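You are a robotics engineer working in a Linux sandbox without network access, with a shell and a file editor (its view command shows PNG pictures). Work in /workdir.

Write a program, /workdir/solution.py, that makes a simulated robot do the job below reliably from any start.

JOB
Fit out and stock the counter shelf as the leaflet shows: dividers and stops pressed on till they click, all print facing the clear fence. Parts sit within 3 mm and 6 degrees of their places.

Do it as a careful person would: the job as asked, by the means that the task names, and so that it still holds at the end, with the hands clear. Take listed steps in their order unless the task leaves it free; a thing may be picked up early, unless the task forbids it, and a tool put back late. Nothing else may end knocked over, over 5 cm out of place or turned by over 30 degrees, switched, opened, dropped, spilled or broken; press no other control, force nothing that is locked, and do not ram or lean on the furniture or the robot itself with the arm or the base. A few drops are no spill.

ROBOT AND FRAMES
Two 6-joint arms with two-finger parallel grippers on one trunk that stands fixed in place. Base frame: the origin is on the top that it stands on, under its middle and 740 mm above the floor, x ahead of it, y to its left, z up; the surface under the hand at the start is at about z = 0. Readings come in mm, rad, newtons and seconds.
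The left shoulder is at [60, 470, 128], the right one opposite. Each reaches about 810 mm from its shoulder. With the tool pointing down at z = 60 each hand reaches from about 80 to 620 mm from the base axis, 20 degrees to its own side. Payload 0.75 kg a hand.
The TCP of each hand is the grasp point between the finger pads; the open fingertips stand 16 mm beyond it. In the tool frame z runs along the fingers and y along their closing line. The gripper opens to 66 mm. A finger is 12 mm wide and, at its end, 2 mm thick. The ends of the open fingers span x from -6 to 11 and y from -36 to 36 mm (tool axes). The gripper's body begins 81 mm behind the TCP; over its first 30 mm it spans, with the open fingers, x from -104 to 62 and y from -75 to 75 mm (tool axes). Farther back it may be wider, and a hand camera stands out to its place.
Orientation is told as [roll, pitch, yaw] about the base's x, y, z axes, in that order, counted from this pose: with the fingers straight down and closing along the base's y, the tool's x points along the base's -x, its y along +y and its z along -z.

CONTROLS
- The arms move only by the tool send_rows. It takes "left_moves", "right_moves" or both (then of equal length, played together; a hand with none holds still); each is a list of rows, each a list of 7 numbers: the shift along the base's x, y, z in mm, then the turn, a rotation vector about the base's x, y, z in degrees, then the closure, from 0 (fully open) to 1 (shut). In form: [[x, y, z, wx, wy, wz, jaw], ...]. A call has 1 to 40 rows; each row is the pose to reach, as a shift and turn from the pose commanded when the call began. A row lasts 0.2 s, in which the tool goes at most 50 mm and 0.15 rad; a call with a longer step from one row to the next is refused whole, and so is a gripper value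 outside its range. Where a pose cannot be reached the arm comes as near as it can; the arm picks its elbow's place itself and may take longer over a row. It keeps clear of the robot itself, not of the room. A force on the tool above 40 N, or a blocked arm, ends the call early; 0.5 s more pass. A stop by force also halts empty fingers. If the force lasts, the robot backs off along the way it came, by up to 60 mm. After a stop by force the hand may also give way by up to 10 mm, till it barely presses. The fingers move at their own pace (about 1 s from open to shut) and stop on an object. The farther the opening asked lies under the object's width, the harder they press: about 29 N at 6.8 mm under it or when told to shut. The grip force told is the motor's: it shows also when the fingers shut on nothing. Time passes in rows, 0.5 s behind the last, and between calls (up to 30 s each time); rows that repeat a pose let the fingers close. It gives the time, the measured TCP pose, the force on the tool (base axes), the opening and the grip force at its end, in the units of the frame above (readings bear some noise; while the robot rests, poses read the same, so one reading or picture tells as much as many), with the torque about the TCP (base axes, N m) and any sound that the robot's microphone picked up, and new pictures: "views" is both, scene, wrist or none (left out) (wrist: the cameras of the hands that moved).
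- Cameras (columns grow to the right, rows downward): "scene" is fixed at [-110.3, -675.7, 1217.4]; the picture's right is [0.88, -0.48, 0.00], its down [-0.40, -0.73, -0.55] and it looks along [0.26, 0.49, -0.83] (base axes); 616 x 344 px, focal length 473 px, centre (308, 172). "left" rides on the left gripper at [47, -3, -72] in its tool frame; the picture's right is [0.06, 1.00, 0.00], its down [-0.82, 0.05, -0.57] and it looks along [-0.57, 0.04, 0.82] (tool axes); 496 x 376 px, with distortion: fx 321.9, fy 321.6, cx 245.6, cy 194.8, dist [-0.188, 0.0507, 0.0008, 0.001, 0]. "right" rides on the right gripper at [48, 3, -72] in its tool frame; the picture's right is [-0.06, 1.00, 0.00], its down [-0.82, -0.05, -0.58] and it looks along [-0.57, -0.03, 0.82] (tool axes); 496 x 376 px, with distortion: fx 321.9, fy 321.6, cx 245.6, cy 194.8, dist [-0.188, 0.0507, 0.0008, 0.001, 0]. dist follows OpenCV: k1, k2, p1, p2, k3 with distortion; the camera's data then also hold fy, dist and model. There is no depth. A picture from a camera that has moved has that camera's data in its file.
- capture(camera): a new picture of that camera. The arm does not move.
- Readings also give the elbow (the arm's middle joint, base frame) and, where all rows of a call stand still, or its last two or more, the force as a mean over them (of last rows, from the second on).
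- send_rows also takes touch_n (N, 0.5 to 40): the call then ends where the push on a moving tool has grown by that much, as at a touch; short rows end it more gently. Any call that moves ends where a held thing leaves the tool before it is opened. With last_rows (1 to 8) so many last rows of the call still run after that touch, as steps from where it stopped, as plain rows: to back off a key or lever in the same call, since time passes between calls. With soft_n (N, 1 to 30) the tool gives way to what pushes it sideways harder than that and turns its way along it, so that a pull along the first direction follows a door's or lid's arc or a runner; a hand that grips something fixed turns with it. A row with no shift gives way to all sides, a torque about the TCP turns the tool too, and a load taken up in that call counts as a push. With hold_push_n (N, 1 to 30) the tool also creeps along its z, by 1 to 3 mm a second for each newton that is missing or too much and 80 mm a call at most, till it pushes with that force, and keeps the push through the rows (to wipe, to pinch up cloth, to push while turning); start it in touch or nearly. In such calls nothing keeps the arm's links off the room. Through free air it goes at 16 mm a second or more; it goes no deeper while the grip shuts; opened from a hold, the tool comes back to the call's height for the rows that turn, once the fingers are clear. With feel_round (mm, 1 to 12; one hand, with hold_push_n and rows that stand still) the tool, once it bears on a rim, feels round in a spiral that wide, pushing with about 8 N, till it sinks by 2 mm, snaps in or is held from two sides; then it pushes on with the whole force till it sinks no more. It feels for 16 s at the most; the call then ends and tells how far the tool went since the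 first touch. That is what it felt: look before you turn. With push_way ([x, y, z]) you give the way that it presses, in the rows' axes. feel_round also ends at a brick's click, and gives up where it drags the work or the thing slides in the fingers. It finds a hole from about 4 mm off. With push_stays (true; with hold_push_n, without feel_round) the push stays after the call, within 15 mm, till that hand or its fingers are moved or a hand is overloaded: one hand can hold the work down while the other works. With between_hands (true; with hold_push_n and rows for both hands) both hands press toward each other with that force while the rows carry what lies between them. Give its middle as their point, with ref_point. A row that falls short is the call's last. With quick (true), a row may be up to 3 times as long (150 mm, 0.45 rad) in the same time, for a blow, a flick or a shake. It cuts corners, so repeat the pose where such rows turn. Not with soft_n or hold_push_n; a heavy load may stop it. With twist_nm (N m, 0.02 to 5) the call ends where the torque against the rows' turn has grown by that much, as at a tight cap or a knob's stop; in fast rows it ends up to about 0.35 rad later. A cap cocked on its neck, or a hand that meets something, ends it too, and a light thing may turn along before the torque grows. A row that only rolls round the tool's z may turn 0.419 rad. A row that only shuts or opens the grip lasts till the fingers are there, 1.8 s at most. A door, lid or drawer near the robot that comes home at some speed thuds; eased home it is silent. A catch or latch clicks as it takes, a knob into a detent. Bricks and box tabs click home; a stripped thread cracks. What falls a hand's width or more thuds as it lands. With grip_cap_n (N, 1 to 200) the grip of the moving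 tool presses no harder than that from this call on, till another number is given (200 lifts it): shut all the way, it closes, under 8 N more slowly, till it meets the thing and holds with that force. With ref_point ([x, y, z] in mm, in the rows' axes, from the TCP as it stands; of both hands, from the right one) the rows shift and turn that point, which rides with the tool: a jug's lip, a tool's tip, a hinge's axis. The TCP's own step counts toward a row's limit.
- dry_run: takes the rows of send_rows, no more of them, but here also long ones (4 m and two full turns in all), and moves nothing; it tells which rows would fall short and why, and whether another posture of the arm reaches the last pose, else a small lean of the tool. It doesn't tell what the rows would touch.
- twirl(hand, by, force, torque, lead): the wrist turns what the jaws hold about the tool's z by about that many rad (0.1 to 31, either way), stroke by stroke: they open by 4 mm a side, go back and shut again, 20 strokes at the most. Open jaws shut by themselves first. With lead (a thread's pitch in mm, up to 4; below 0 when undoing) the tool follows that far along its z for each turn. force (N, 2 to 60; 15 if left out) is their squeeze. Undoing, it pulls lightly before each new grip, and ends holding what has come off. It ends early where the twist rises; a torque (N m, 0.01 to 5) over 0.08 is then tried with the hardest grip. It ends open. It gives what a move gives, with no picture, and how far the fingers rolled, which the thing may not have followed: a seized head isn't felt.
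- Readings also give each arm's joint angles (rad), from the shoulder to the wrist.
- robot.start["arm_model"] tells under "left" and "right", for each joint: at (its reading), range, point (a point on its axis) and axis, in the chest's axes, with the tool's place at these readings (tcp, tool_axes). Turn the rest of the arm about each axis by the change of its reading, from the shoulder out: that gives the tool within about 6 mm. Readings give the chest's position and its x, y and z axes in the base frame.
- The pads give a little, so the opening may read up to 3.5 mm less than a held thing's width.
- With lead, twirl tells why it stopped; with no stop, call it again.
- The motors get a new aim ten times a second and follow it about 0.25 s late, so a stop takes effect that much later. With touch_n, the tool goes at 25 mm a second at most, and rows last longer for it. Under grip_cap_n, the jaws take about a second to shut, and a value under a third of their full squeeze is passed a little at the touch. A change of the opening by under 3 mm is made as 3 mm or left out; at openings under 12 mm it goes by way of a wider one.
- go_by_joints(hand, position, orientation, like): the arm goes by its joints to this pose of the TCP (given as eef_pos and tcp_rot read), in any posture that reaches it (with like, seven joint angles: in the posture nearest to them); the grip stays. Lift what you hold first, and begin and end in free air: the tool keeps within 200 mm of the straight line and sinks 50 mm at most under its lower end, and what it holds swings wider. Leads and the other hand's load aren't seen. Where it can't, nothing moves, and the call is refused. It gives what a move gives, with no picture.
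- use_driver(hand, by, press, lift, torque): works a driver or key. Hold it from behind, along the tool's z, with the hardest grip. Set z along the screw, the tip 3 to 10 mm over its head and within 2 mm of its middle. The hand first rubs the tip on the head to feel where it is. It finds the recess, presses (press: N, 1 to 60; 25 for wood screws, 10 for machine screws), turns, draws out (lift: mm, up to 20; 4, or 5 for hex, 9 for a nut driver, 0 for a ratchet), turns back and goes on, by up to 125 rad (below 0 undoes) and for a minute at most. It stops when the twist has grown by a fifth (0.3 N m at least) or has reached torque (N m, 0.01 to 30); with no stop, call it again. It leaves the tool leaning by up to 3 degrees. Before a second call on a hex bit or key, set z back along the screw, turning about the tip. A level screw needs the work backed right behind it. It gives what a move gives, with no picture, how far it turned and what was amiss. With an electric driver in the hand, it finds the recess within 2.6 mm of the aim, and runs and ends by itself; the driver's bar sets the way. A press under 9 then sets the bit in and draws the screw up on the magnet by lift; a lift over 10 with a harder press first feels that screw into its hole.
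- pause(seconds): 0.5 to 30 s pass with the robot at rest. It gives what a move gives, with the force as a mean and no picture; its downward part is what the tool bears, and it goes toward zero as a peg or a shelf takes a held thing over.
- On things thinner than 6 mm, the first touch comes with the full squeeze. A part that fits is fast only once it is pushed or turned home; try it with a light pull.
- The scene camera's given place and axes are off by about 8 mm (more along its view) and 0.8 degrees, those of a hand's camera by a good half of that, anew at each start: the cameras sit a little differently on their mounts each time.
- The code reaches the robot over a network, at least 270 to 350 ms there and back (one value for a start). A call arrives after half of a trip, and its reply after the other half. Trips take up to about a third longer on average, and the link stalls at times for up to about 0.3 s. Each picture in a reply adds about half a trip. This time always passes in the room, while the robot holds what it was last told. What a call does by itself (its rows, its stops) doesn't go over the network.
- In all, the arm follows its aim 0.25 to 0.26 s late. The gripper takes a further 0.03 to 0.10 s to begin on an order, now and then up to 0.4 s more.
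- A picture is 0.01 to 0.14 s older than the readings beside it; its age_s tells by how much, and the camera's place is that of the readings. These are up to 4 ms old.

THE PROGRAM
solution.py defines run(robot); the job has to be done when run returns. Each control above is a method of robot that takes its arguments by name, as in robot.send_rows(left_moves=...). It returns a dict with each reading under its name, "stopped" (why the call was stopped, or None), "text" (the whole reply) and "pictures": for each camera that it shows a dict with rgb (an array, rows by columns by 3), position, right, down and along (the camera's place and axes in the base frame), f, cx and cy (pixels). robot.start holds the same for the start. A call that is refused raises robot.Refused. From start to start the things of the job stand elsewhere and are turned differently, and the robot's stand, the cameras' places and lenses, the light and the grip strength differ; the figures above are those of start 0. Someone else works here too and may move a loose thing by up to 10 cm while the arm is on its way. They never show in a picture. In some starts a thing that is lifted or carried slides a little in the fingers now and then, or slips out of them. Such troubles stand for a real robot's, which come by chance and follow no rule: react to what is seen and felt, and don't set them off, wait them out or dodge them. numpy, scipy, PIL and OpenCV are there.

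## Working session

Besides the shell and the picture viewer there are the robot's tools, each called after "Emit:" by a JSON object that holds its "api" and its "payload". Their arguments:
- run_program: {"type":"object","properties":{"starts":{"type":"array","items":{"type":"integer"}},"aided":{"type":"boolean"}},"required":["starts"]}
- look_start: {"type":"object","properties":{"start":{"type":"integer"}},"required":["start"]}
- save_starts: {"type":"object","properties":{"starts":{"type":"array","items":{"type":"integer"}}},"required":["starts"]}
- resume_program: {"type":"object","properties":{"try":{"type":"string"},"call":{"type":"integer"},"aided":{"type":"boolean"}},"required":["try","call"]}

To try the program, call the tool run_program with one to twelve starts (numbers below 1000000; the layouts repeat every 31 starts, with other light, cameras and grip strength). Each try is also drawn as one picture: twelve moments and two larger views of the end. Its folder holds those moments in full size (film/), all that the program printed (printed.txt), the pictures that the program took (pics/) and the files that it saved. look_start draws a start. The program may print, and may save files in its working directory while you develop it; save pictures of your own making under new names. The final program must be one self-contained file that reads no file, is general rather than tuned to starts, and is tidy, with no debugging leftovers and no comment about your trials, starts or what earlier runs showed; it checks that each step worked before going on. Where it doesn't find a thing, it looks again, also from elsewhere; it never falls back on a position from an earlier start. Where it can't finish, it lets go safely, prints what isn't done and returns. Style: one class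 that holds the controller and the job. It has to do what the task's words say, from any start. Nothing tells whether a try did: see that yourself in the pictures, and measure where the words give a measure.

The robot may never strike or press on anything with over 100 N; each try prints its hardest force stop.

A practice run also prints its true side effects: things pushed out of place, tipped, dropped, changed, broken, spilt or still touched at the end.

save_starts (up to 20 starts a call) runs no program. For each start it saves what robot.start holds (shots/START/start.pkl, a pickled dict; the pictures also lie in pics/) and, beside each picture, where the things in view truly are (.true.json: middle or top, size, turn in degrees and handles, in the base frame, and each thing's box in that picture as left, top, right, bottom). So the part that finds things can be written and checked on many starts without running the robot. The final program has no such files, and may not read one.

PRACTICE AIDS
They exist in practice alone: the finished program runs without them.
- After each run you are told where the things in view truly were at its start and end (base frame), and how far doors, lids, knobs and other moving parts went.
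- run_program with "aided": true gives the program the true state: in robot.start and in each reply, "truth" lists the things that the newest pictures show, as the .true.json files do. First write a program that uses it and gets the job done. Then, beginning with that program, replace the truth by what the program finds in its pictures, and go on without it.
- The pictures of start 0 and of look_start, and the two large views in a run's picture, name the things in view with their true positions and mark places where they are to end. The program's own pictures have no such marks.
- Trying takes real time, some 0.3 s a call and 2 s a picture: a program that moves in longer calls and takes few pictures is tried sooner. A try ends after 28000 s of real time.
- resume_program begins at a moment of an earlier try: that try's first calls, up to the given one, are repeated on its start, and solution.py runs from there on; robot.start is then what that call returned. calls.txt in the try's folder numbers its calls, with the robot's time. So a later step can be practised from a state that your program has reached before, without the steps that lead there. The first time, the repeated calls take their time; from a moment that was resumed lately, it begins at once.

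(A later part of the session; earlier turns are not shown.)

```bash
cd /workdir && cat src/f_job.py | head -520
```

```text
    # ------------------------------------------------------------ planning

    def doubt(self, hand, T):
        """The added cost of a tool pose near those at which something has gone wrong or had to be set down."""
        return DOUBT * sum(other is hand and norm(difference(T, at) * POSE_WEIGHTS) < 30 for other, at in self.setbacks)

    def holds(self, thing, poses, grasps, rise=RISE, hands=None, releasing=False):
        """The holds (hand, grasp, pose on the shelf) in which a hand can come down at these poses, easiest first."""
        solids, found, tight = np.array(self.solids(thing)), [], 0
        for grasp, hand, T in itertools.product(grasps, hands or self.hands, poses):
            q = reaching_joints(hand.arm, T @ grasp.pose, grasp.width + RELEASE if releasing else grasp.opening, solids, rise)
            if q is not None and (not cramped(hand.arm, q) or (tight < 16 and self.permits(hand, q))):
                found.append(Record(hand=hand, grasp=grasp, seat=inverse(self.shelf.pose) @ T,
                                    cost=grasp.cost + strain(q) + self.doubt(hand, T @ grasp.pose)))
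                tight += cramped(hand.arm, q)
        return by_cost(found)

    def beginnings(self, thing, grasps=grasps_at):
        T = self.pose_of(thing)
        held = [Record(hand=hand, grasp=hand.grasp, cost=0.0) for hand in self.hands if hand.held is thing]
        return held or self.holds(thing, [T], grasps(thing.kind, T))

    def endings(self, thing, seat):
        kind, rise = thing.kind, HOLDS[thing.kind].hover
        goals = [self.shelf.pose @ seat @ way for way in EITHER_WAY[:2 - (kind in PRINTED)]]
        found = [hold for hand in self.hands if hand.held is thing and fit_to_insert(kind, hand.grasp)
                 for hold in self.holds(thing, goals, [hand.grasp], rise, [hand], True)]
        grasps = [grasp for grasp in STANDING_GRASPS[kind] if fit_to_insert(kind, grasp)]
        return by_cost(found + self.holds(thing, goals, grasps, rise, None, True))

    def bare_spots(self, thing, rest, gap):
        """Poses on the bare table at which the thing can be in this rest, with this gap to all others."""
        cells = plan_cells((60, -540), (560, 330), 0, 6)
        bare = cv2.morphologyEx(np.uint8(bare_table(self.views, cells) > .55), cv2.MORPH_CLOSE, np.ones((3, 3)))
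        room = 6 * cv2.distanceTransform(np.pad(bare, 1), cv2.DIST_L2, 3)[1:-1, 1:-1]
        spots = cells[::5, ::5][room[::5, ::5] > 12 + .6 * norm(SHAPES[thing.kind].high[:2])]
        solids = np.array(self.solids() if gap > 50 else self.solids(thing))
        for spot in sorted(spots, key=lambda spot: norm(spot[:2] - (280, 0))):
            for degrees in range(0, 360, 30):
                T = on_table(*spot[:2], degrees) @ rest
                if clearance(solids_of(thing.kind, T), solids, gap + 1) > gap:
                    yield T

    def relay(self, thing, firsts, takers, cost, gap=18):
        """The way to a spot on the table where one of the takers (holds), if any are named, can take the thing up."""
        solids = np.array(self.solids(thing))

        def serves(hold, T, room):
            q = reaching_joints(hold.hand.arm, T @ hold.grasp.pose, hold.grasp.opening, solids, room=room)
            return q is not None and not (cramped(hold.hand.arm, q) or strain(q) or self.doubt(hold.hand, T @ hold.grasp.pose))

        if firsts and not (takers and thing.kind in PANELS):
            for T in itertools.islice(self.bare_spots(thing, firsts[0].grasp.rest, gap), 900):
                rest = next((taker.grasp.cost + taker.cost for taker in takers[:8] if serves(taker, T, 8)), None)
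                for first in firsts[:8] if rest is not None or not takers else ():
                    if serves(first, T, 6):
                        return make_way(thing, cost + first.cost + (rest or 0), first, spot=T)
        return make_way(thing)

    def meetings(self, thing, giver, taker):
        return (T for T in meeting_poses(thing.kind, giver, taker, np.array(self.solids(thing)))
                if not self.doubt(giver.hand, T @ giver.grasp.pose))

    def passing(self, thing, firsts, lasts, limit):
        """The cheapest way from one hand to the other that costs less than the limit."""
        pairs = [(first, last) for first, last in itertools.product(firsts, lasts)
                 if first.hand is not last.hand and DETOUR + first.cost + last.cost < limit]
        pairs.sort(key=lambda pair: pair[0].cost + pair[1].cost)
        for first, last in itertools.islice((pair for pair in pairs[:40000] if can_share(*pair)), 30):
            if next(self.meetings(thing, first, last), None) is not None:
                return make_way(thing, DETOUR + first.cost + last.cost, first, last)
        return make_way(thing)

    def best_way(self, thing, firsts, lasts):
        """The cheapest way from a first hold to a last: direct, by a spot on the table, or from hand to hand."""
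        way = cheapest(make_way(thing, first.cost + last.cost, first, last)
                       for first, last in itertools.product(firsts, lasts)
                       if first.hand is last.hand and first.grasp is last.grasp)
        if firsts and stands(firsts[0].grasp.rest) and DETOUR + firsts[0].cost + lasts[0].cost < way.cost:
            way = cheapest([way, self.relay(thing, firsts, lasts, DETOUR)])
        return cheapest([way, self.passing(thing, [first for first in firsts if first.grasp.square], lasts, way.cost)])

    def detours(self, thing, firsts, lasts):
        """Ways that only prepare the next step: for the other hand to take the thing, or to make room round it."""
        T = self.pose_of(thing)
        if firsts:
            other = self.other(firsts[0].hand)
            takers = [Record(hand=other, grasp=grasp, cost=grasp.cost, seat=None)
                      for grasp in grasps_at(thing.kind, firsts[0].grasp.rest)]
            yield self.relay(thing, firsts, takers, HARD + lasts[0].cost)
            backs = [last for last in lasts if last.hand is not other][:60]
            way = self.passing(thing, firsts[:120], [t for t in takers if any(can_share(t, last) for last in backs)], np.inf)
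            yield make_way(thing, way.cost + HARD + lasts[0].cost, way.first, way.last)
        if any(hand.held for hand in self.hands):
            return
        for blocker in self.things:
            if blocker is not thing and blocker.kind in PLACES and blocker.base is None and not blocker.lost:
                if norm(blocker.pose[:2, 3] - T[:2, 3]) < 240:
                    blocker.lost = True
                    cost = self.best_way(thing, self.beginnings(thing), lasts).cost
                    blocker.lost = False
                    if cost < HARD:
                        yield self.relay(blocker, self.beginnings(blocker), [], 1.5 * DETOUR + cost, 75)
        if not firsts:
            yield self.relay(thing, self.beginnings(thing, skewed_grasps), lasts, HARD)

    def next_of(self, kind):
        """The parts of this kind that come next: one in a hand, else any that sit badly, else all loose ones."""
        loose = [thing for thing in self.things if thing.kind == kind and not thing.lost and not thing.home]
        held = [hand.held for hand in self.hands if hand.held]
        return held or [thing for thing in loose if lowest(solids_of(kind, self.pose_of(thing))) > DECK - 6] or loose

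    def plan(self, kind):
        """The best next move for a part of this kind, beginning with the seat that is hardest to reach."""
        things = self.next_of(kind)
        require(things, f'a {kind} was not found')
        require(not self.shelf.lost, 'the shelf was not found')
        if way := self.shelf_shift():
            return way
        if things[0].kind not in self.lacking():
            return self.way_aside(things[0])
        kind = things[0].kind
        if not things[0].print_known:
            self.read_print(things[0])
        choices = [lasts for seat in self.free_seats(kind) if (lasts := self.endings(things[0], seat))]
        require(choices, f'no hand reaches the place of the {kind}')
        lasts = min(choices, key=lambda lasts: (lasts[0].cost > DETOUR, len(lasts)))
        way, starts = make_way(None), sorted(((thing, self.beginnings(thing)) for thing in things), key=lambda s: -len(s[1]))
        for thing, firsts in starts:
            if way.cost > DETOUR + lasts[0].cost:
                way = cheapest([way, self.best_way(thing, firsts, lasts)])
        if way.cost > HARD + lasts[0].cost:
            way = cheapest([way, *self.detours(*starts[0], lasts)])
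        if way.first is None and things[0].base is None:
            self.lose(things[CHANCE.integers(len(things))])
        require(way.first, f'there is no way to bring the {kind} to its place')
        return way

    def way_aside(self, thing):
        """The way for a held thing to a free spot on the table or, for a panel, back into its holder if it can."""
        firsts = self.beginnings(thing)
        for way in EITHER_WAY if thing.kind in PANELS else ():
            rack = self.holder.pose @ RACKED[thing.kind] @ way
            if cheapest(self.holds(thing, [rack], [firsts[0].grasp], RISE, [firsts[0].hand], True)).cost < DOUBT:
                return make_way(thing, 0.0, firsts[0], spot=rack)
        way = cheapest(self.relay(thing, firsts, [], 1 / gap, gap) for gap in (75, 18))
        require(way.first, f'there is no room to set the {thing.kind} down')
        return way

    def seats_cost(self, shelf):
        """How hard the hardest of the free seats is to reach with the shelf at this pose."""
        solids = np.array([*self.fixtures, *shelf @ self.shape_of(self.shelf).solids])

        def cost_of(kind, seat):
            cost = 2 * HARD
            for grasp, hand in itertools.product(STANDING_GRASPS[kind], self.hands):
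                if grasp.cost < cost and fit_to_insert(kind, grasp):
                    q = reaching_joints(hand.arm, shelf @ seat @ grasp.pose, grasp.width + RELEASE, solids, HOLDS[kind].hover)
                    cost = cost if q is None else min(cost, grasp.cost + strain(q))
            return cost

        return max(cost_of(kind, seat) for kind in PLACES for seat in self.free_seats(kind))

    def shelf_shift(self):
        """The way to slide the shelf a little, held by a rail, if one of its seats is all but out of reach."""
        if any(hand.held for hand in self.hands) or any(thing.home for thing in self.things) or self.unslid[2:]:
            return None
        cost, solids = self.seats_cost(self.shelf.pose), np.array(self.solids(self.shelf))
        spots = [[*self.unslid, self.shelf.pose][0] @ shift(*apply(about('z', degrees), (part * SHELF_LEEWAY, 0, 0)))
                 for part in (1, .75, .5) for degrees in range(0, 360, 20) if cost > HARD / 2]
        way = cheapest(make_way(None, self.seats_cost(spot), spot=spot) for spot in spots
                       if clearance(spot @ self.shape_of(self.shelf).solids, solids) > 8)
        for hold in self.beginnings(self.shelf) if way.cost < cost - DOUBT else ():
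            if reaching_joints(hold.hand.arm, way.spot @ hold.grasp.pose, hold.grasp.opening, solids) is not None:
                return make_way(self.shelf, way.cost, hold, spot=way.spot)
        return None

    # ------------------------------------------------------------ handling

    def grips(self, hand):
        return max(1.0, hand.grasp.width - 6) < hand.opening < hand.grasp.width + (4 if hand.grasp.square else 14)

    def close_on(self, hand, thing, grasp):
        """Takes the open fingers to the thing, shuts them on it and tells its pose in the hand."""
        goal = self.pose_of(thing) @ grasp.pose
        require(self.glide(hand, goal, 8), f'the way to the {thing.kind} is blocked')
        self.settle(hand, goal, within=FAIR)
        T, hand.grasp = self.pose_of(thing), grasp
        in_hand = inverse(self.pose_of(hand)) @ T
        self.set_opening(hand, 0, grip_cap_n=GRIPS.get(thing.kind, 200))
        self.send(hand, [hand.aim] * 2)
        if not self.grips(hand):
            self.set_opening(hand, grasp.opening)
            require(False, f'the fingers missed the {thing.kind}')
        return pinched(in_hand, grasp) if grasp.square else in_hand

    def carry(self, hand, thing, in_hand):
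        hand.held, hand.grasp, thing.base, thing.pose = thing, held_grasp(hand.grasp, in_hand), hand, in_hand

    def let_go(self, hand, way):
        """Opens the fingers a little and draws them back by this shift."""
        hand.held = None
        self.relax(hand)
        self.set_opening(hand, hand.grasp.width + RELEASE if hand.grasp.square else hand.grasp.opening)
        self.glide(hand, shift(*way) @ self.pose_of(hand))

    def approach(self, hand, goal, height):
        """Begins an attempt at this tool pose: the other hand makes room, and this one comes to that height over it."""
        self.attempt = hand, goal
        self.park(self.other(hand))
        require(self.travel(hand, drawn_up(goal, height)), f'the {hand.name} hand has not got through')

    def take_hold(self, hand, thing, grasp):
        """Comes over the thing, looks at it from there till two looks agree, and grasps it."""
        self.approach(hand, self.pose_of(thing) @ grasp.pose, RISE)
        self.set_opening(hand, grasp.opening)
        self.expect(self.capture(hand), thing)
        for _ in range(3):
            goal = self.pose_of(thing) @ grasp.pose
            require(self.glide(hand, drawn_up(goal, .7 * RISE)), f'the {thing.kind} is out of reach')
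            self.settle(hand, drawn_up(goal, .7 * RISE), within=FAIR)
            self.expect(self.capture(hand), thing)
            if norm(apply(self.pose_of(thing) @ grasp.pose, TIP) - apply(goal, TIP)) < 4:
                return self.close_on(hand, thing, grasp)
        self.lose(thing)
        raise RuntimeError(f'the looks at the {thing.kind} disagree')

    def pick_up(self, hand, thing, grasp):
        thing.trail = [self.pose_of(thing)]
        self.carry(hand, thing, self.take_hold(hand, thing, grasp))
        require(self.glide(hand, shift(z=RISE) @ self.pose_of(hand), 8) and self.grips(hand),
                f'the {thing.kind} was not lifted')

    def slide_shelf(self, hand, grasp, spot):
        """Draws the shelf toward the spot by a rail, harder till it moves, and bears some of its weight meanwhile."""
        self.take_hold(hand, self.shelf, grasp)
        self.unslid.append(self.shelf.pose)
        start, way, gone, force = self.pose_of(hand), (spot - self.shelf.pose)[:3, 3] * (1, 1, 0), 0.0, 10
        for _ in range(30):
            q = nearest_joints(hand.arm, shift(*gone * unit(way)) @ start, hand.q, np.inf)
            push = force * unit(way) + 7 * UP
            if not self.send(hand, [q + hand.lead + push @ jacobian_at(hand.arm, q, TIP)[:3] / 1000 / STIFFNESS] * 2):
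                break
            last, gone = gone, (self.pose_of(hand) - start)[:3, 3] @ unit(way)
            force += .4 * (5 - (gone - last))
            if gone > norm(way) - 5 or force > 33:
                break
        self.shelf.pose = shift(*gone * unit(way)) @ self.shelf.pose
        self.let_go(hand, UP * RISE)
        self.expect(self.capture(hand), self.shelf)

    def look_at_load(self, hand, views):
        """Corrects the pose of what the hand holds by these views, the first of which is its own."""
        thing = hand.held
        require(self.grips(hand), f'the {thing.kind} has left the fingers')
        for scale, tries in ((.25, 4), (1, 12), (3, 40))[len(views) > 1:]:
            if self.refit(views, thing, IN_HAND * (scale, 1, scale, 1, scale, 1), tries):
                break
        hand.grasp = held_grasp(hand.grasp, thing.pose)

    def hand_over(self, giver, hold):
        thing, taker, grasp = giver.held, hold.hand, hold.grasp
        meeting = next(self.meetings(thing, Record(hand=giver, grasp=giver.grasp), hold), None)
        require(meeting is not None, f'the hands cannot meet at the {thing.kind}')
        self.approach(giver, meeting @ giver.grasp.pose, 0)
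        self.look_at_load(giver, [self.capture(giver)])
        self.look_at_panel(giver)
        self.set_opening(taker, grasp.opening)
        spread = PANEL_EDGE_ON if thing.kind in PANELS else IN_OTHER_HAND
        for move, back in ((self.travel, 1.5 * RISE), (self.glide, .8 * RISE)):
            require(move(taker, self.pose_of(thing) @ grasp.pose @ shift(z=-back)), f'no path to the held {thing.kind}')
            require(self.refit([self.capture(taker)], thing, spread, 14), f'the held {thing.kind} is not seen')
        self.carry(taker, thing, self.close_on(taker, thing, grasp))
        self.let_go(giver, -RISE * self.pose_of(giver)[:3, 2])
        self.park(giver)

    def set_down(self, hand, spot):
        thing = hand.held
        self.approach(hand, spot @ inverse(thing.pose), RISE)
        self.look_at_load(hand, [self.capture(hand)])
        for height in (6, -2):
            self.glide(hand, shift(z=height) @ spot @ inverse(thing.pose), 8)
        self.put(thing, shift(*(self.pose_of(thing) - spot)[:2, 3]) @ spot, None)
        self.let_go(hand, UP * RISE)
        self.setbacks.append(self.attempt)

    # ------------------------------------------------------------ fitting

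    def over(self, hand, seat, height):
        """The tool's pose that holds its load this high over the seat."""
        return self.shelf.pose @ shift(z=height) @ seat @ inverse(hand.held.pose)

    def height_over(self, thing, seat):
        return (inverse(self.shelf.pose @ seat) @ self.pose_of(thing))[2, 3]

    def call_witness(self, hand, target, axis, earlier=()):
        """A view by the other hand along this axis of the load, also of the shelf if it can, unlike the earlier ones."""
        thing, T, shelf = hand.held, self.pose_of(hand.held), self.shape_of(self.shelf)
        round_load, round_shelf, load = self.solids(thing), self.solids(self.shelf), SHAPES[thing.kind]
        lower_part = shape_from(load.rows[load.points[:, 2] < 92], load.solids)

        def worth(view):
            in_line = .1 + abs(T[:3, axis] @ unit(view.pose[:3, 3] - target))
            return (in_line ** 2 * view_worth(view, lower_part, T, round_load) * (100 + apart(view, earlier))
                    * (.2 + view_worth(view, shelf, self.shelf.pose, round_shelf)) ** .5)

        return self.look_at(target, worth)

    def call_witnesses(self, hand, seat, earlier):
        """Views of the load over its seat: onto its face and, as the tall header may lean, first along that."""
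        axes, target = (0, 1) if hand.held.kind == 'header' else (1,), apply(self.shelf.pose @ seat, 15 * UP)
        return [view for axis in axes if (view := self.call_witness(hand, target, axis, earlier))]

    def look_at_panel(self, hand):
        """Measures a held panel face on, by the other hand: it sags and slides, and its own hand sees only its edge."""
        thing = hand.held
        middle = apply(self.pose_of(thing), SHAPES[thing.kind].middle)
        if thing.kind in PANELS and (witness := self.call_witness(hand, middle, 1)):
            self.register(witness, self.shelf)
            self.refit([witness], thing, PANEL_IN_HAND, 40)
            hand.grasp = held_grasp(hand.grasp, thing.pose)

    def measure(self, hand, witnesses):
        """Corrects the poses of the shelf and of the hand's load by its own view and those of any witnesses."""
        own, items = self.capture(hand), (hand.held, self.shelf)
        if len(visible_samples(own, self.shape_of(self.shelf), self.shelf.pose, self.solids(self.shelf))) > 80:
            self.expect(own, self.shelf)
        elif witnesses and self.register(witnesses[-1], hand.held):
            self.expect(witnesses[-1], self.shelf)
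        witnesses = [view for view in witnesses if self.register(view, self.shelf)]
        self.look_at_load(hand, [own, *witnesses])
        if witnesses:
            bodies = [Record(shape=self.shape_of(item), pose=self.pose_of(item), guess=self.pose_of(item), spread=spread,
                             blockers=self.solids(item)) for item, spread in zip(items, (IN_HAND, NEAR_GUESS))]
            fit_together(own, witnesses, bodies, self.pose_of(hand) @ shift(*TIP), FREE)
            for item, body in zip(items, bodies):
                self.put(item, body.pose, item.base)

    def press(self, hand, seat, force, sway=0.0):
        """Pushes the load straight down on its seat with this force; the wrist can sway it round a circle meanwhile."""
        q = solve_joints(hand.arm, self.over(hand, seat, self.height_over(hand.held, seat)), hand.q)
        q = hand.q if q is None else q
        J = jacobian_at(hand.arm, q, hand.held.pose[:3, 3])
        aim = q + hand.lead - J[2] * force / 1000 / STIFFNESS
        circle = [sway * np.array([np.cos(t), np.sin(t)]) for t in np.linspace(0, 2 * np.pi, 11) if sway]
        swayed = [aim + np.r_[0, 0, 0, np.linalg.lstsq(J[:2, 3:5], point, rcond=.1)[0], 0] for point in circle]
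        self.send(hand, [aim, *swayed, aim, aim])

    def enter(self, hand, seat, end):
        """Lowers the load into its place, feeling round for it. False if it stays on the rim.

        A panel can go in by the corner at one end first; that is then slid to the end of the slot.
        """
        thing, entry = hand.held, HOLDS[hand.held.kind].entry
        first, inside = tipped(thing.kind, seat, end, 4), entry - 3.5 - 4 * abs(end)
        self.glide(hand, self.over(hand, first, entry + 3), 6)
        self.settle(hand, self.over(hand, first, entry + 3), apply(thing.pose, (end * SHAPES[thing.kind].high[0], 0, 0)))
        self.glide(hand, self.over(hand, first, inside - .5), 3)
        for sway in (0, 2, 3.5):
            if self.height_over(thing, first) > inside:
                self.press(hand, first, 7, sway)
        entered = self.clicked or self.height_over(thing, first) < inside
        if entered and end:
            self.glide(hand, self.over(hand, tipped(thing.kind, seat, end, -3), inside), 3)
            self.glide(hand, self.over(hand, seat @ shift(2 * end), entry - 9), 3)
        return entered

    def push_home(self, hand, seat, witnesses):
        """Presses harder and harder till the load clicks; one that has no catch is lowered till it stands."""
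        if hand.held.kind in CLICKING:
            for force in (10, 16, 21, 26, 31, 36, 42, 48):
                if not self.clicked and hand.force[2] < 30:
                    self.press(hand, seat, force, 1.0 * (force > 30))
            return self.clicked
        for height in (*range(HOLDS[hand.held.kind].entry - 10, 3, -6), -2):
            if self.height_over(hand.held, seat) < height + 10:
                self.glide(hand, self.over(hand, seat, height), 4)
        self.measure(hand, [self.capture(view.hand) for view in witnesses[:1]])
        if hand.held.kind in PACK_SIZES and self.height_over(hand.held, seat) < 4:
            self.settle(hand, self.over(hand, seat, -.7), hand.held.pose[:3, 3], STANDING)
        return self.in_place(hand.held, seat)

    def in_place(self, thing, seat):
        T, (a, b, _) = inverse(self.shelf.pose @ seat) @ self.pose_of(thing), SHAPES[thing.kind].high
        return (norm(T[:2, 3]) < (2.4 if thing.kind in PACK_SIZES else 4.5) and norm(turn_vector(T)) < .085
                and apply(T, rectangle(0, 0, a, b, 0))[:, 2].max() < (2.5 if thing.kind in CLICKING else 6))

    def sits_right(self, thing, seat, views):
        """Measures a part that has been let go on the shelf, and tells whether it's in its place."""
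        self.put(thing, self.pose_of(thing), None)
        views = [view for view in views if view and self.register(view, self.shelf)]
        if views and not self.refit(views, thing, ON_SHELF):
            self.lose(thing)
            return False
        self.put(thing, self.pose_of(thing), self.shelf)
        thing.lost = False
        return self.in_place(thing, seat)

    def insert(self, hand, seat):
        thing, hold = hand.held, HOLDS[hand.held.kind]
        self.approach(hand, self.over(hand, seat, 0), hold.hover)
        self.measure(hand, [])
        self.look_at_panel(hand)
        if thing.kind in PACK_SIZES:
            self.glide(hand, self.over(hand, seat, hold.hover - 8))
            self.settle(hand, self.over(hand, seat, hold.hover - 8), thing.pose[:3, 3], FAIR)
        require(self.glide(hand, self.over(hand, seat, hold.entry + 9), 8), f'the place of the {thing.kind} is blocked')
        witnesses, self.clicked = [], False
        for end, aside in PANEL_TRIES if thing.kind in PANELS else [(0, 0)] * 6:
            witnesses, aim = self.call_witnesses(hand, seat, witnesses), seat @ shift(y=aside)
            self.measure(hand, witnesses)
            if self.enter(hand, aim, end) and self.push_home(hand, aim, witnesses):
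                break
            self.relax(hand)
            self.glide(hand, self.over(hand, seat, hold.entry + 7), 6)
        else:
            require(False, f'the {thing.kind} does not go home')
        left_at = inverse(self.shelf.pose) @ self.pose_of(thing)
        thing.base, thing.pose = self.shelf, shift(*(left_at - seat)[:2, 3]) @ seat if thing.kind in PACK_SIZES else seat
        self.let_go(hand, UP * RISE)
        thing.home = self.clicked or self.sits_right(thing, seat, [self.capture(each) for each in self.hands
                                                                   if each is hand or witnesses])
        require(thing.home, f'the {thing.kind} does not sit right')

    def review(self):
        """Looks over the printed parts, or over all if a catch was heard to let go."""
        popped, self.popped = self.popped, False
        for thing in self.things:
            if thing.home and (popped or thing.kind in PRINTED):
                seat = min((place @ way for place in PLACES[thing.kind] for way in EITHER_WAY),
                           key=lambda T: norm(T - thing.pose))
                T, views = thing.pose, []
                for _ in range(2):
                    views.append(self.view_of(thing, views))
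                    thing.base, thing.pose = self.shelf, T
                    if self.sits_right(thing, seat, views):
                        break
                else:
                    thing.home = False

    # ------------------------------------------------------------ the job

    def free_seats(self, kind):
        taken = [thing.pose[0, 3] for thing in self.things if thing.kind == kind and thing.home]
        return [seat for seat in PLACES[kind] if all(abs(seat[0, 3] - x) > 10 for x in taken)]

    def lacking(self):
        """The kinds of part that the first unfinished step of the leaflet still lacks."""
        return next(filter(None, ([kind for kind in step if self.free_seats(kind)] for step in STEPS)), [])

    def pick_cost(self, kind):
        return cheapest(hold for thing in self.next_of(kind) if thing.kind == kind for hold in self.beginnings(thing)).cost

    def advance(self, kind):
        """Brings one part to its place, or a step nearer to that."""
        way = self.plan(kind)
        hand, thing = way.first.hand, way.thing
        if thing is self.shelf:
            return self.slide_shelf(hand, way.first.grasp, way.spot)
        if hand.held is None:
            self.pick_up(hand, thing, way.first.grasp)
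        if way.spot is not None:
            return self.set_down(hand, way.spot)
        if way.last.hand is not hand:
            self.hand_over(hand, way.last)
        return way.last.seat is None or self.insert(way.last.hand, way.last.seat)

    def back_off(self):
        """After a trouble: notes what has left the fingers, and lifts the hands clear."""
        self.setbacks += [self.attempt] if self.attempt else []
        for hand in self.hands:
            if hand.held and not self.grips(hand):
                self.lose(hand.held)
                hand.held = None
            elif hand.held:
                hand.held.pose = inverse(hand.grasp.pose)
            if lowest(self.pose_of(hand) @ hand_solids(hand)) < FLOOR:
                self.relax(hand)
                self.glide(hand, shift(z=RISE) @ self.pose_of(hand))

    def recover(self):
        """Backs off and looks for what is lost."""
        self.back_off()
        if any(thing.lost for thing in self.things if thing.kind in PANELS) and not self.inspect(self.holder):
            self.lose(self.holder)
        for thing in self.things:
            if thing.lost and (thing.kind not in PLACES or thing.kind in self.lacking()):
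                self.search_again(thing)

    def fit_next(self):
        self.attempt, kinds = None, self.lacking()
        self.advance(min(kinds, key=self.pick_cost) if kinds[1:] else kinds[0])
        if self.popped or (kinds[0] in PRINTED and not any(self.free_seats(kind) for kind in kinds)):
            self.review()

    def put_down(self, hand):
        """Frees the hand of its load: at a good spot, or else where it is, once it has been lowered till it touches."""
        for _ in range(3):
            if hand.held and not self.succeeds(lambda: self.set_down(hand, self.way_aside(hand.held).spot)):
                self.succeeds(self.back_off)
        if hand.held:
            height = lowest(self.pose_of(hand) @ hand_solids(hand))
            self.glide(hand, shift(z=-height) @ self.pose_of(hand), 5, touch_n=8)
            self.put(hand.held, self.pose_of(hand.held), None)
            self.let_go(hand, UP * RISE)

    def succeeds(self, action):
        try:
            action()
        except (RuntimeError, self.robot.Refused) as trouble:
            print(f'Trouble: {trouble}.')
            return False
        return True

    def work(self):
        patience, fitted = PATIENCE * self.succeeds(self.survey), 0
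        while patience > 0 and self.lacking():
            patience -= 1
            if not self.succeeds(self.fit_next):
```

```bash
cd /workdir && sed -n 520,540p src/f_job.py; cat src/e_control.py
```

```text
            if not self.succeeds(self.fit_next):
                self.succeeds(self.recover)
            if (count := sum(thing.home for thing in self.things)) > fitted:
                patience, fitted = PATIENCE, count
        for hand in self.hands:
            self.succeeds(lambda hand=hand: self.put_down(hand))
            self.succeeds(lambda hand=hand: self.park(hand))
        undone = [f'{count} x {kind}' for kind in PLACES if (count := len(self.free_seats(kind)))]
        print(f'Not done: {", ".join(undone)}.' if undone else 'The shelf is fitted out and stocked.')


def run(robot):
    ShelfFitter(robot).work()


# ---------------------------------------------------------------- the controller and the job

class ShelfFitter:
    def __init__(self, robot):
        self.robot, self.hands, self.clicked, self.popped, self.unslid = robot, [], False, False, []
        for name in HANDS:
            model = make_arm(robot.start['arm_model'][name], np.array(robot.start['chest position']))
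            self.hands.append(Record(name=name, model=model, arm=model, errors=np.zeros(12), jaw=0.0,
                                     lead=np.zeros(6), held=None, grasp=None))
        self.read(robot.start)
        for hand in self.hands:
            hand.aim, hand.sight = hand.q.copy(), make_view(robot.start['pictures'][hand.name])
            hand.camera = inverse(self.pose_of(hand)) @ hand.sight.pose
        self.body = TRUNK + [solid(shift(*hand.model.points[1][:2]), (-a, -a, 0), (a, a, top))
                             for hand in self.hands for a, top in ((72, 12), (48, 165))]
        self.fixtures, self.views = self.body + UNSEEN_TABLE, []
        self.permitted, self.attempt, self.setbacks = {}, None, []
        self.shelf, self.holder = make_thing('shelf'), make_thing('holder')
        self.things = [self.shelf, self.holder,
                       *[make_thing(kind, self.holder, T) for kind, T in RACKED.items()],
                       *[make_thing(kind) for kind in (*PACK_SIZES, *CLICKING) for _ in PLACES[kind]]]

    # ------------------------------------------------------------ where things are

    def other(self, hand):
        return self.hands[hand is self.hands[0]]

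    def pose_of(self, item):
        """The pose of a hand's tool or of a thing."""
        if item is None:
            return np.eye(4)
        return forward(item.arm, item.q)[0] if hasattr(item, 'arm') else self.pose_of(item.base) @ item.pose

    def put(self, thing, T, base):
        thing.base, thing.pose = base, rigid(inverse(self.pose_of(base)) @ T)

    def lose(self, thing):
        self.put(thing, self.pose_of(thing), None)
        thing.lost, thing.home, thing.searches, thing.trail = True, False, 0, [thing.pose, *thing.trail[:1]]

    def shape_of(self, thing):
        """The thing's shape with all that it carries."""
        shape = SHAPES[thing.kind]
        for part in self.things:
            if part.base is thing:
                shape = joined(shape, SHAPES[part.kind], part.pose)
        return shape

    def solids(self, *but):
        """The fixtures and all things whose place is known, but for these and what they carry."""
        unknown = [*but, *[thing for thing in self.things if thing.lost]]
        return self.fixtures + [box for thing in self.things
                                if not any(item is thing or item is thing.base for item in unknown)
                                for box in solids_of(thing.kind, self.pose_of(thing))]

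    def solids_of_arm(self, hand):
        return arm_solids(hand.arm, hand.q, hand.opening)

    def floor(self):
        """The height that a travelling hand keeps: above all things whose place is unknown."""
        return max([FLOOR] + [self.shape_of(thing).high[2] + 12 for thing in self.things if thing.lost])

    # ------------------------------------------------------------ moving

    def read(self, reply):
        self.reply = reply
        self.clicked |= 'snap' in str(reply.get('heard'))
        self.popped |= 'pop' in str(reply.get('heard'))
        for hand in self.hands:
            R = Rotation.from_euler('xyz', reply[f'{hand.name}_tcp_rot']).as_matrix()
            q = np.array(reply[f'{hand.name}_joint angles'])[JOINTS]
            T, J, _ = forward(hand.model, q)
            error = difference(pose(R, reply[f'{hand.name}_eef_pos']) @ DOWN, T) * POSE_WEIGHTS
            J = J * POSE_WEIGHTS[:, None]
            hand.q = q + np.linalg.solve(J.T @ J + 25 * np.eye(6), J.T @ error)
            hand.opening = reply[f'{hand.name}_opening']
            hand.force = np.array(reply[f'{hand.name}_contact_force'])

    def send(self, hand, aims, **options):
        """Commands these joint angles in turn. False if the arm was stopped."""
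        aims = [np.r_[min(aim[0], WIDEST_SWING + .003), aim[1:]] for aim in aims]
        aims = [q for a, b in zip([hand.aim, *aims], aims) for q in spaced(hand.model, [a, b], 46)]
        for first in range(0, len(aims), 40):
            rows = rows_to(hand.model, hand.aim, aims[first:first + 40], hand.jaw)
            self.read(self.robot.send_rows(**{f'{hand.name}_moves': rows}, **options))
            hand.aim = aims[first + len(rows) - 1]
            if self.reply['stopped'] or ('out of reach' in self.reply['text'] and np.abs(hand.aim - hand.q).max() > .1):
                hand.aim = hand.q.copy()
                return False
        return True

    def permits(self, hand, q):
        """Whether the robot lets the arm come down into this posture, with a little to spare."""
        way = [raised(hand.arm, q, height, pull) for height, pull in ((60, -30), (30, 3), (14, 3), (-3, 3))]
        if any(waypoint is None for waypoint in way):
            return False
        key = hand.name, *q.round(2)
        if key not in self.permitted:
            rows = rows_to(hand.model, hand.aim, [*spaced(hand.model, [hand.q, way[0]], 90), *way[1:]], hand.jaw)
            short = self.robot.dry_run(**{f'{hand.name}_moves': rows})['text'].split('(')[0]
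            self.permitted[key] = not any(f' {len(rows) - back}' in short for back in range(3))
        return self.permitted[key]

    def follow(self, hand, waypoints, pace=40.0, **options):
        """Leads the joints along the waypoints, pace mm a row, with each aim ahead by the joint's dead band."""
        start, lead, aims = hand.q, hand.lead, []
        hand.aim, path = start + lead, spaced(hand.model, [start, *waypoints], pace)
        for before, q in zip([start, *path], path):
            lead = np.clip(lead + 8 * (q - before), -DEAD_BAND, DEAD_BAND)
            aims.append(q + lead)
        done = self.send(hand, aims + aims[-1:], **options)
        slack = np.clip(hand.aim - hand.q, -.8 * DEAD_BAND, .8 * DEAD_BAND)
        stuck = (np.abs(hand.q - start) < .002) & (np.abs(path - start).max() < .3)
        hand.lead = np.where(stuck, slack, lead) if done else np.zeros(6)
        return done

    def glide(self, hand, goal, pace=12.0, **options):
        """Takes the tool to the goal in a straight line."""
        line = straight_line(hand.arm, hand.q, goal)
        return line is not None and self.follow(hand, line, pace, **options)

    def settle(self, hand, goal, point=TIP, within=FINE):
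        """Trims the joints till the point, given in the tool's frame, lies at its goal. The wrist does most."""
        for _ in range(8):
            error = difference(goal @ shift(*point), self.pose_of(hand) @ shift(*point)) / within
            if np.abs(error).max() < 1:
                return True
            J = jacobian_at(hand.arm, hand.q, point) / np.array(within)[:, None]
            step = np.linalg.solve(J.T @ J + np.diag(1 / TRIM ** 2), J.T @ error)
            against = (step * hand.lead < 0) & (np.abs(step) < .35 * DEAD_BAND)
            step = np.linalg.solve(J.T @ J + np.diag(1 / TRIM ** 2 + 1e9 * against), J.T @ error)
            if not self.follow(hand, [hand.q + step], 12) or norm(hand.force) > 14:
                return False
        return False

    def relax(self, hand):
        """Ends the push of a hand that bears on something."""
        self.send(hand, [hand.q + hand.lead])

    def set_opening(self, hand, opening, **options):
        if abs(hand.jaw - (1 - opening / FULL_OPENING)) > .005:
            hand.jaw = float(1 - opening / FULL_OPENING)
            self.send(hand, [hand.aim] * 2, **options)

    def travel(self, hand, goal):
        """Takes the hand round all obstacles to the goal, a pose or joint angles."""
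        q = goal if goal.ndim == 1 else natural_joints(hand.arm, goal)
        solids = self.solids(hand) + self.solids_of_arm(self.other(hand))
        route = None if q is None else find_route(hand.arm, hand_solids(hand), hand.q, q, solids, self.floor())
        return route is not None and self.follow(hand, route)

    def park(self, hand):
        T = tool_pose((330, SIDE[hand.name] * 520, 330), 0)
        return norm(self.pose_of(hand)[:3, 3] - T[:3, 3]) < 40 or self.travel(hand, T)

    # ------------------------------------------------------------ looking

    def capture(self, hand):
        view = make_view(self.robot.capture(camera=hand.name)['pictures'][hand.name])
        view.hand, view.q, view.others = hand, hand.q.copy(), self.solids_of_arm(self.other(hand))
        view.pose = self.pose_of(hand) @ hand.camera
        view.covered = finger_cover(view, self.pose_of(hand), hand.opening)
        return view

    def find_fingers(self, hand):
        """Measures where the open fingers stand before the hand's camera."""
        view, T = self.capture(hand), self.pose_of(hand)
        hand.sight.covered, view.covered = view.covered, np.zeros_like(view.covered)
        fit = best_fit([view], finger_edges(hand.opening), T, T, (6, 6, 8, .006, .006, .006), 12, WIDE)
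        if fit.score > .7:
            hand.camera = inverse(fit.pose) @ T @ hand.camera
            hand.arm = corrected_arm(hand, hand.errors)
        return fit.score > .7

    def look_from(self, hand, poses):
        """A view from the first of these tool poses that the hand gets to, or None."""
        for T in poses:
            if self.travel(hand, T):
                return self.capture(hand)
        return None

    def look_at(self, target, worth):
        """A view of the target by an empty hand, from where a picture would have the greatest worth; or None."""
        options = []
        for hand in self.hands:
            if hand.held is None:
                busy = self.solids_of_arm(self.other(hand)) if self.other(hand).held else []
                solids, gripper = np.array(self.solids() + busy), gripper_solids(FULL_OPENING)
                for azimuth, (elevation, distance) in OUTLOOKS:
                    q = natural_joints(hand.arm, looking_pose(hand, target, distance, azimuth, elevation))
                    room = None if q is None else arm_room(hand.arm, gripper, q, solids)
                    if room and room.gap > 35 and room.height > self.floor() - 10:
                        view = Record(**{**vars(hand.sight), 'pose': room.pose @ hand.camera, 'others': busy})
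                        options.append((worth(view), hand, q))
        for value, hand, q in sorted(options, key=lambda option: -option[0])[:8]:
            if self.other(hand).held is None:
                self.park(self.other(hand))
            if value > 0 and self.travel(hand, q):
                self.set_opening(hand, FULL_OPENING)
                return self.capture(hand)
        return None

    def refit(self, views, thing, spread, tries=8):
        """Corrects the thing's pose by the views. False if they don't show it near there."""
        T, shape = self.pose_of(thing), self.shape_of(thing)
        held = any(thing.base is hand for hand in self.hands)
        frame = self.pose_of(thing.base) @ shift(*TIP) if held else shift(*apply(T, SHAPES[thing.kind].middle))
        guesses = [T] if thing.print_known else [T, *look_alikes(thing.kind, T)]
        fit = max((best_fit(views, shape, guess, frame, spread, tries, WIDE, self.solids(thing)) for guess in guesses),
                  key=lambda fit: fit.score)
        seen = fit.score > LEAST_SCORE and fit.count > 15
        if seen:
            self.put(thing, fit.pose, thing.base)
        return seen

    def register(self, view, thing):
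        """Corrects the view's pose by a thing. False if it doesn't show the thing."""
        T = self.pose_of(thing)
        fit = best_fit([view], self.shape_of(thing), T, view.pose, 1.5 * TRUE_VIEW, 6, WIDE, self.solids(thing))
        seen = fit.score > LEAST_SCORE and fit.count > (100 if thing is self.shelf else 40)
        if seen:
            view.pose = T @ inverse(fit.pose) @ view.pose
        return seen

    def sweep(self, hand, stations):
        """Views of the table from stations given as radius and azimuth about the shoulder, and the hand's roll."""
        views, side = [], SIDE[hand.name]
        for radius, azimuth, roll in stations:
            place = apply(on_table(*hand.model.points[1][:2], -side * azimuth), (radius, 0, 305))
            views.append(self.look_from(hand, [tool_pose(place, -side * (azimuth + roll))]))
        self.park(hand)
        return [view for view in views if view]

    # ------------------------------------------------------------ taking stock

    def survey(self):
        """Calibrates the hands and looks over the table."""
        for hand in self.hands:
            self.park(hand)
        for hand in self.hands:
            for yaw in (0, -60, 60):
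                if self.travel(hand, tool_pose((300, SIDE[hand.name] * 400, 320), yaw * SIDE[hand.name])):
                    if self.find_fingers(hand):
                        break
            views = self.sweep(hand, SURVEY)
            hand.table = table_tint(views)
            self.views += views
        if not self.calibrate():
            self.survey_again()
            require(self.calibrate(), 'the shelf was not found')
        self.fixtures = self.body + find_leaflets(self.views)
        self.find_lost(self.views)
        if any(thing.lost for thing in self.things):
            self.survey_again()
            self.find_lost(self.views)

    def survey_again(self):
        for hand in self.hands:
            self.park(self.other(hand))
            self.views += self.sweep(hand, SECOND_SURVEY)

    def calibrate(self):
        """Finds the shelf and, from how the cameras see it, the errors of both arms."""
        shape, trials = SHAPES['shelf'], []
        for _, place in likely_places('shelf', self.views, 1):
            for view, way in itertools.product(best_views(self.views, shape, place, [], 3), EITHER_WAY):
                trials.append((best_fit([view], shape, place @ way, view.pose, ROUGH_VIEW, 10, WIDE).score, place @ way))
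        if not trials or max(score for score, _ in trials) < .55:
            return False
        shelf = max(trials, key=lambda trial: trial[0])[1]
        for hand in self.hands:
            middle = shelf[:3, 3] + UP * DECK
            x, y, _ = middle - hand.model.points[1]
            for azimuth, elevation, distance in SHELF_VIEWS:
                azimuth = np.degrees(np.arctan2(y, x)) - SIDE[hand.name] * azimuth
                view = self.look_from(hand, [looking_pose(hand, middle, distance + more, azimuth, elevation - more / 8)
                                             for more in (0, 60, 130, 200)])
                self.views += [view] if view else []
            self.park(hand)
        sightings = {}
        for count, tries, spread in ((3, 12, ROUGH_VIEW), (6, 5, ROUGH_VIEW / 3), (14, 1, ROUGH_VIEW / 6)):
            for hand in self.hands:
                for view in best_views([v for v in self.views if v.hand is hand], shape, shelf, [], count):
                    if id(view) not in sightings:
                        fit = best_fit([view], shape, shelf, view.pose, spread, tries, WIDE[2 * (tries == 1):])
                        fit = fit_shape([view], shape, fit.pose, fit.pose, FREE, (3, 2))
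                        if fit.score > .55 and fit.count > 300:
                            sightings[id(view)] = make_sighting(view, fit)
            if not sightings:
                return False
            errors, shelf, _ = fit_errors(self.hands, list(sightings.values()), shelf)
            for hand, own in zip(self.hands, errors):
                hand.errors, hand.arm = own, corrected_arm(hand, own)
            for view in self.views:
                view.pose = forward(view.hand.arm, view.q)[0] @ view.hand.camera
        self.shelf.pose, self.shelf.lost = shelf, False
        return all(sum(s.hand is hand for s in sightings.values()) >= 3 for hand in self.hands)

    def accept(self, thing, T):
        """Gives a lost thing this pose if a close look bears that out."""
        thing.pose, thing.lost, thing.print_known = T, False, thing.kind not in PRINTED
        thing.lost = not self.inspect(thing)
        return not thing.lost

    def find_lost(self, views):
        """Places the lost things where the views suggest them on the table."""
        for kind in SEARCHES:
            alike = [thing for thing in self.things if thing.kind == kind]
            lost = [thing for thing in alike if thing.lost]
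            for fit in search(kind, self.shape_of(lost[0]), views, 2 * len(alike) + 1, self.solids()) if lost else []:
                taken = kind in PLACES and clearance(solids_of(kind, fit.pose), self.solids()) < -4
                if lost and fit.score > .25 and not taken and self.accept(lost[-1], fit.pose):
                    lost.pop()

    def view_of(self, thing, earlier=()):
        """A close view of the thing, from elsewhere than the earlier ones; or None."""
        T, shape, blockers = self.pose_of(thing), self.shape_of(thing), self.solids(thing)
        return self.look_at(apply(T, shape.middle), lambda view: view_worth(view, shape, T, blockers) * apart(view, earlier))

    def inspect(self, thing):
        """Takes a close look at the thing. False if it isn't there."""
        view = self.view_of(thing)
        return view is not None and self.refit([view], thing, spread_at(thing.kind, self.pose_of(thing)))

    def views_round(self, spot):
        """Three views from above that together show most of what lies round the spot."""
        (cells, odds), views = cells_round(spot, 36), []
        cells, shown, solids = cells + 15 * UP, np.zeros(len(cells)), self.solids()

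        def showing(view):
            return in_sight(view, cells) & ~hidden(view.pose[:3, 3], cells, solids + view.others)

        def worth(view):
            steep = -view.pose[2, 2] / norm(view.pose[:3, 3] - spot) ** .5
            return showing(view) @ (odds * .6 ** shown) * apart(view, views) * steep

        while len(views) < 3 and (view := self.look_at(spot, worth)):
            self.shelf.lost or self.register(view, self.shelf)
            views.append(view)
            shown += showing(view)
        return views

    def search_again(self, thing):
        """Looks for a lost thing: round where it was last, then farther along and off its way, and all over the table."""
        thing.searches += 1
        if not thing.trail or thing.searches % 4 == 3:
            for hand in self.hands:
                self.park(hand)
            return self.find_lost([view for hand in self.hands if hand.held is None
                                   for view in self.sweep(hand, SURVEY + SECOND_SURVEY)])
        last, first = [apply(T, SHAPES[thing.kind].middle) * (1, 1, 0) for T in (thing.trail[0], thing.trail[-1])]
        back = min(1, 30 / (1 + norm(first - last))) if thing.searches == 1 else CHANCE.random()
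        spot = last + back * (first - last) + CHANCE.normal(size=3) * (40, 40, 0) * (thing.searches - 1) ** .5
        views = self.views_round(spot)
        known = [(SHAPES[other.kind], self.pose_of(other), self.solids(other)) for other in self.things
                 if not other.lost and not getattr(other.base, 'lost', False)]
        fits = hunt(thing.kind, self.shape_of(thing), views, spot, known, self.solids()) if views else []
        return any(fit.score > .5 and self.accept(thing, nearest_alike(thing.kind, fit.pose, thing.trail[0]))
                   for fit in fits[:2])

    def read_print(self, thing):
        """Looks at the thing's faces till it is sure of its front and its top, and turns its pose to suit."""
        kind, T, blockers, views = thing.kind, self.pose_of(thing), self.solids(thing), []

        def worth(view):
            way = view.pose[:3, 3] - apply(T, SHAPES[kind].middle)
            shown = len(face_points(view, kind, T, np.sign(way @ T[:3, 1]), blockers))
            return shown * abs(way @ T[:3, 1]) * apart(view, views) / norm(way) ** 1.5

        for least_front, least_upright in ((.4, .1), (.4, .1), (.3, .05), (.1, 0)):
            views.append(self.look_at(apply(T, SHAPES[kind].high * (0, 0, .6)), worth))
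            require(views[-1], f'the faces of the {kind} cannot be seen')
            self.expect(views[-1], thing)
            T = self.pose_of(thing)
            front = print_evidence(views, kind, T, blockers)
            upright = upright_evidence(views, kind, T, blockers) if kind in PACK_SIZES else 1
            if abs(front) > least_front and abs(upright) >= least_upright:
                self.put(thing, spun(kind, spun(kind, T, 'z', 180 * (front < 0)), 'y', 180 * (upright < -.05)), thing.base)
                thing.print_known = True
                return
        raise RuntimeError(f'the print on the {kind} cannot be made out')

    def expect(self, view, thing):
        """Corrects the pose of a thing that stands on the table, or of what it stands in; else that is lost."""
        whole = thing.base if thing.base is self.holder or thing.home else thing
        if not self.refit([view], whole, spread_at(whole.kind, self.pose_of(whole))):
            self.lose(whole)
        require(not whole.lost, f'the {whole.kind} is not where it was')
```

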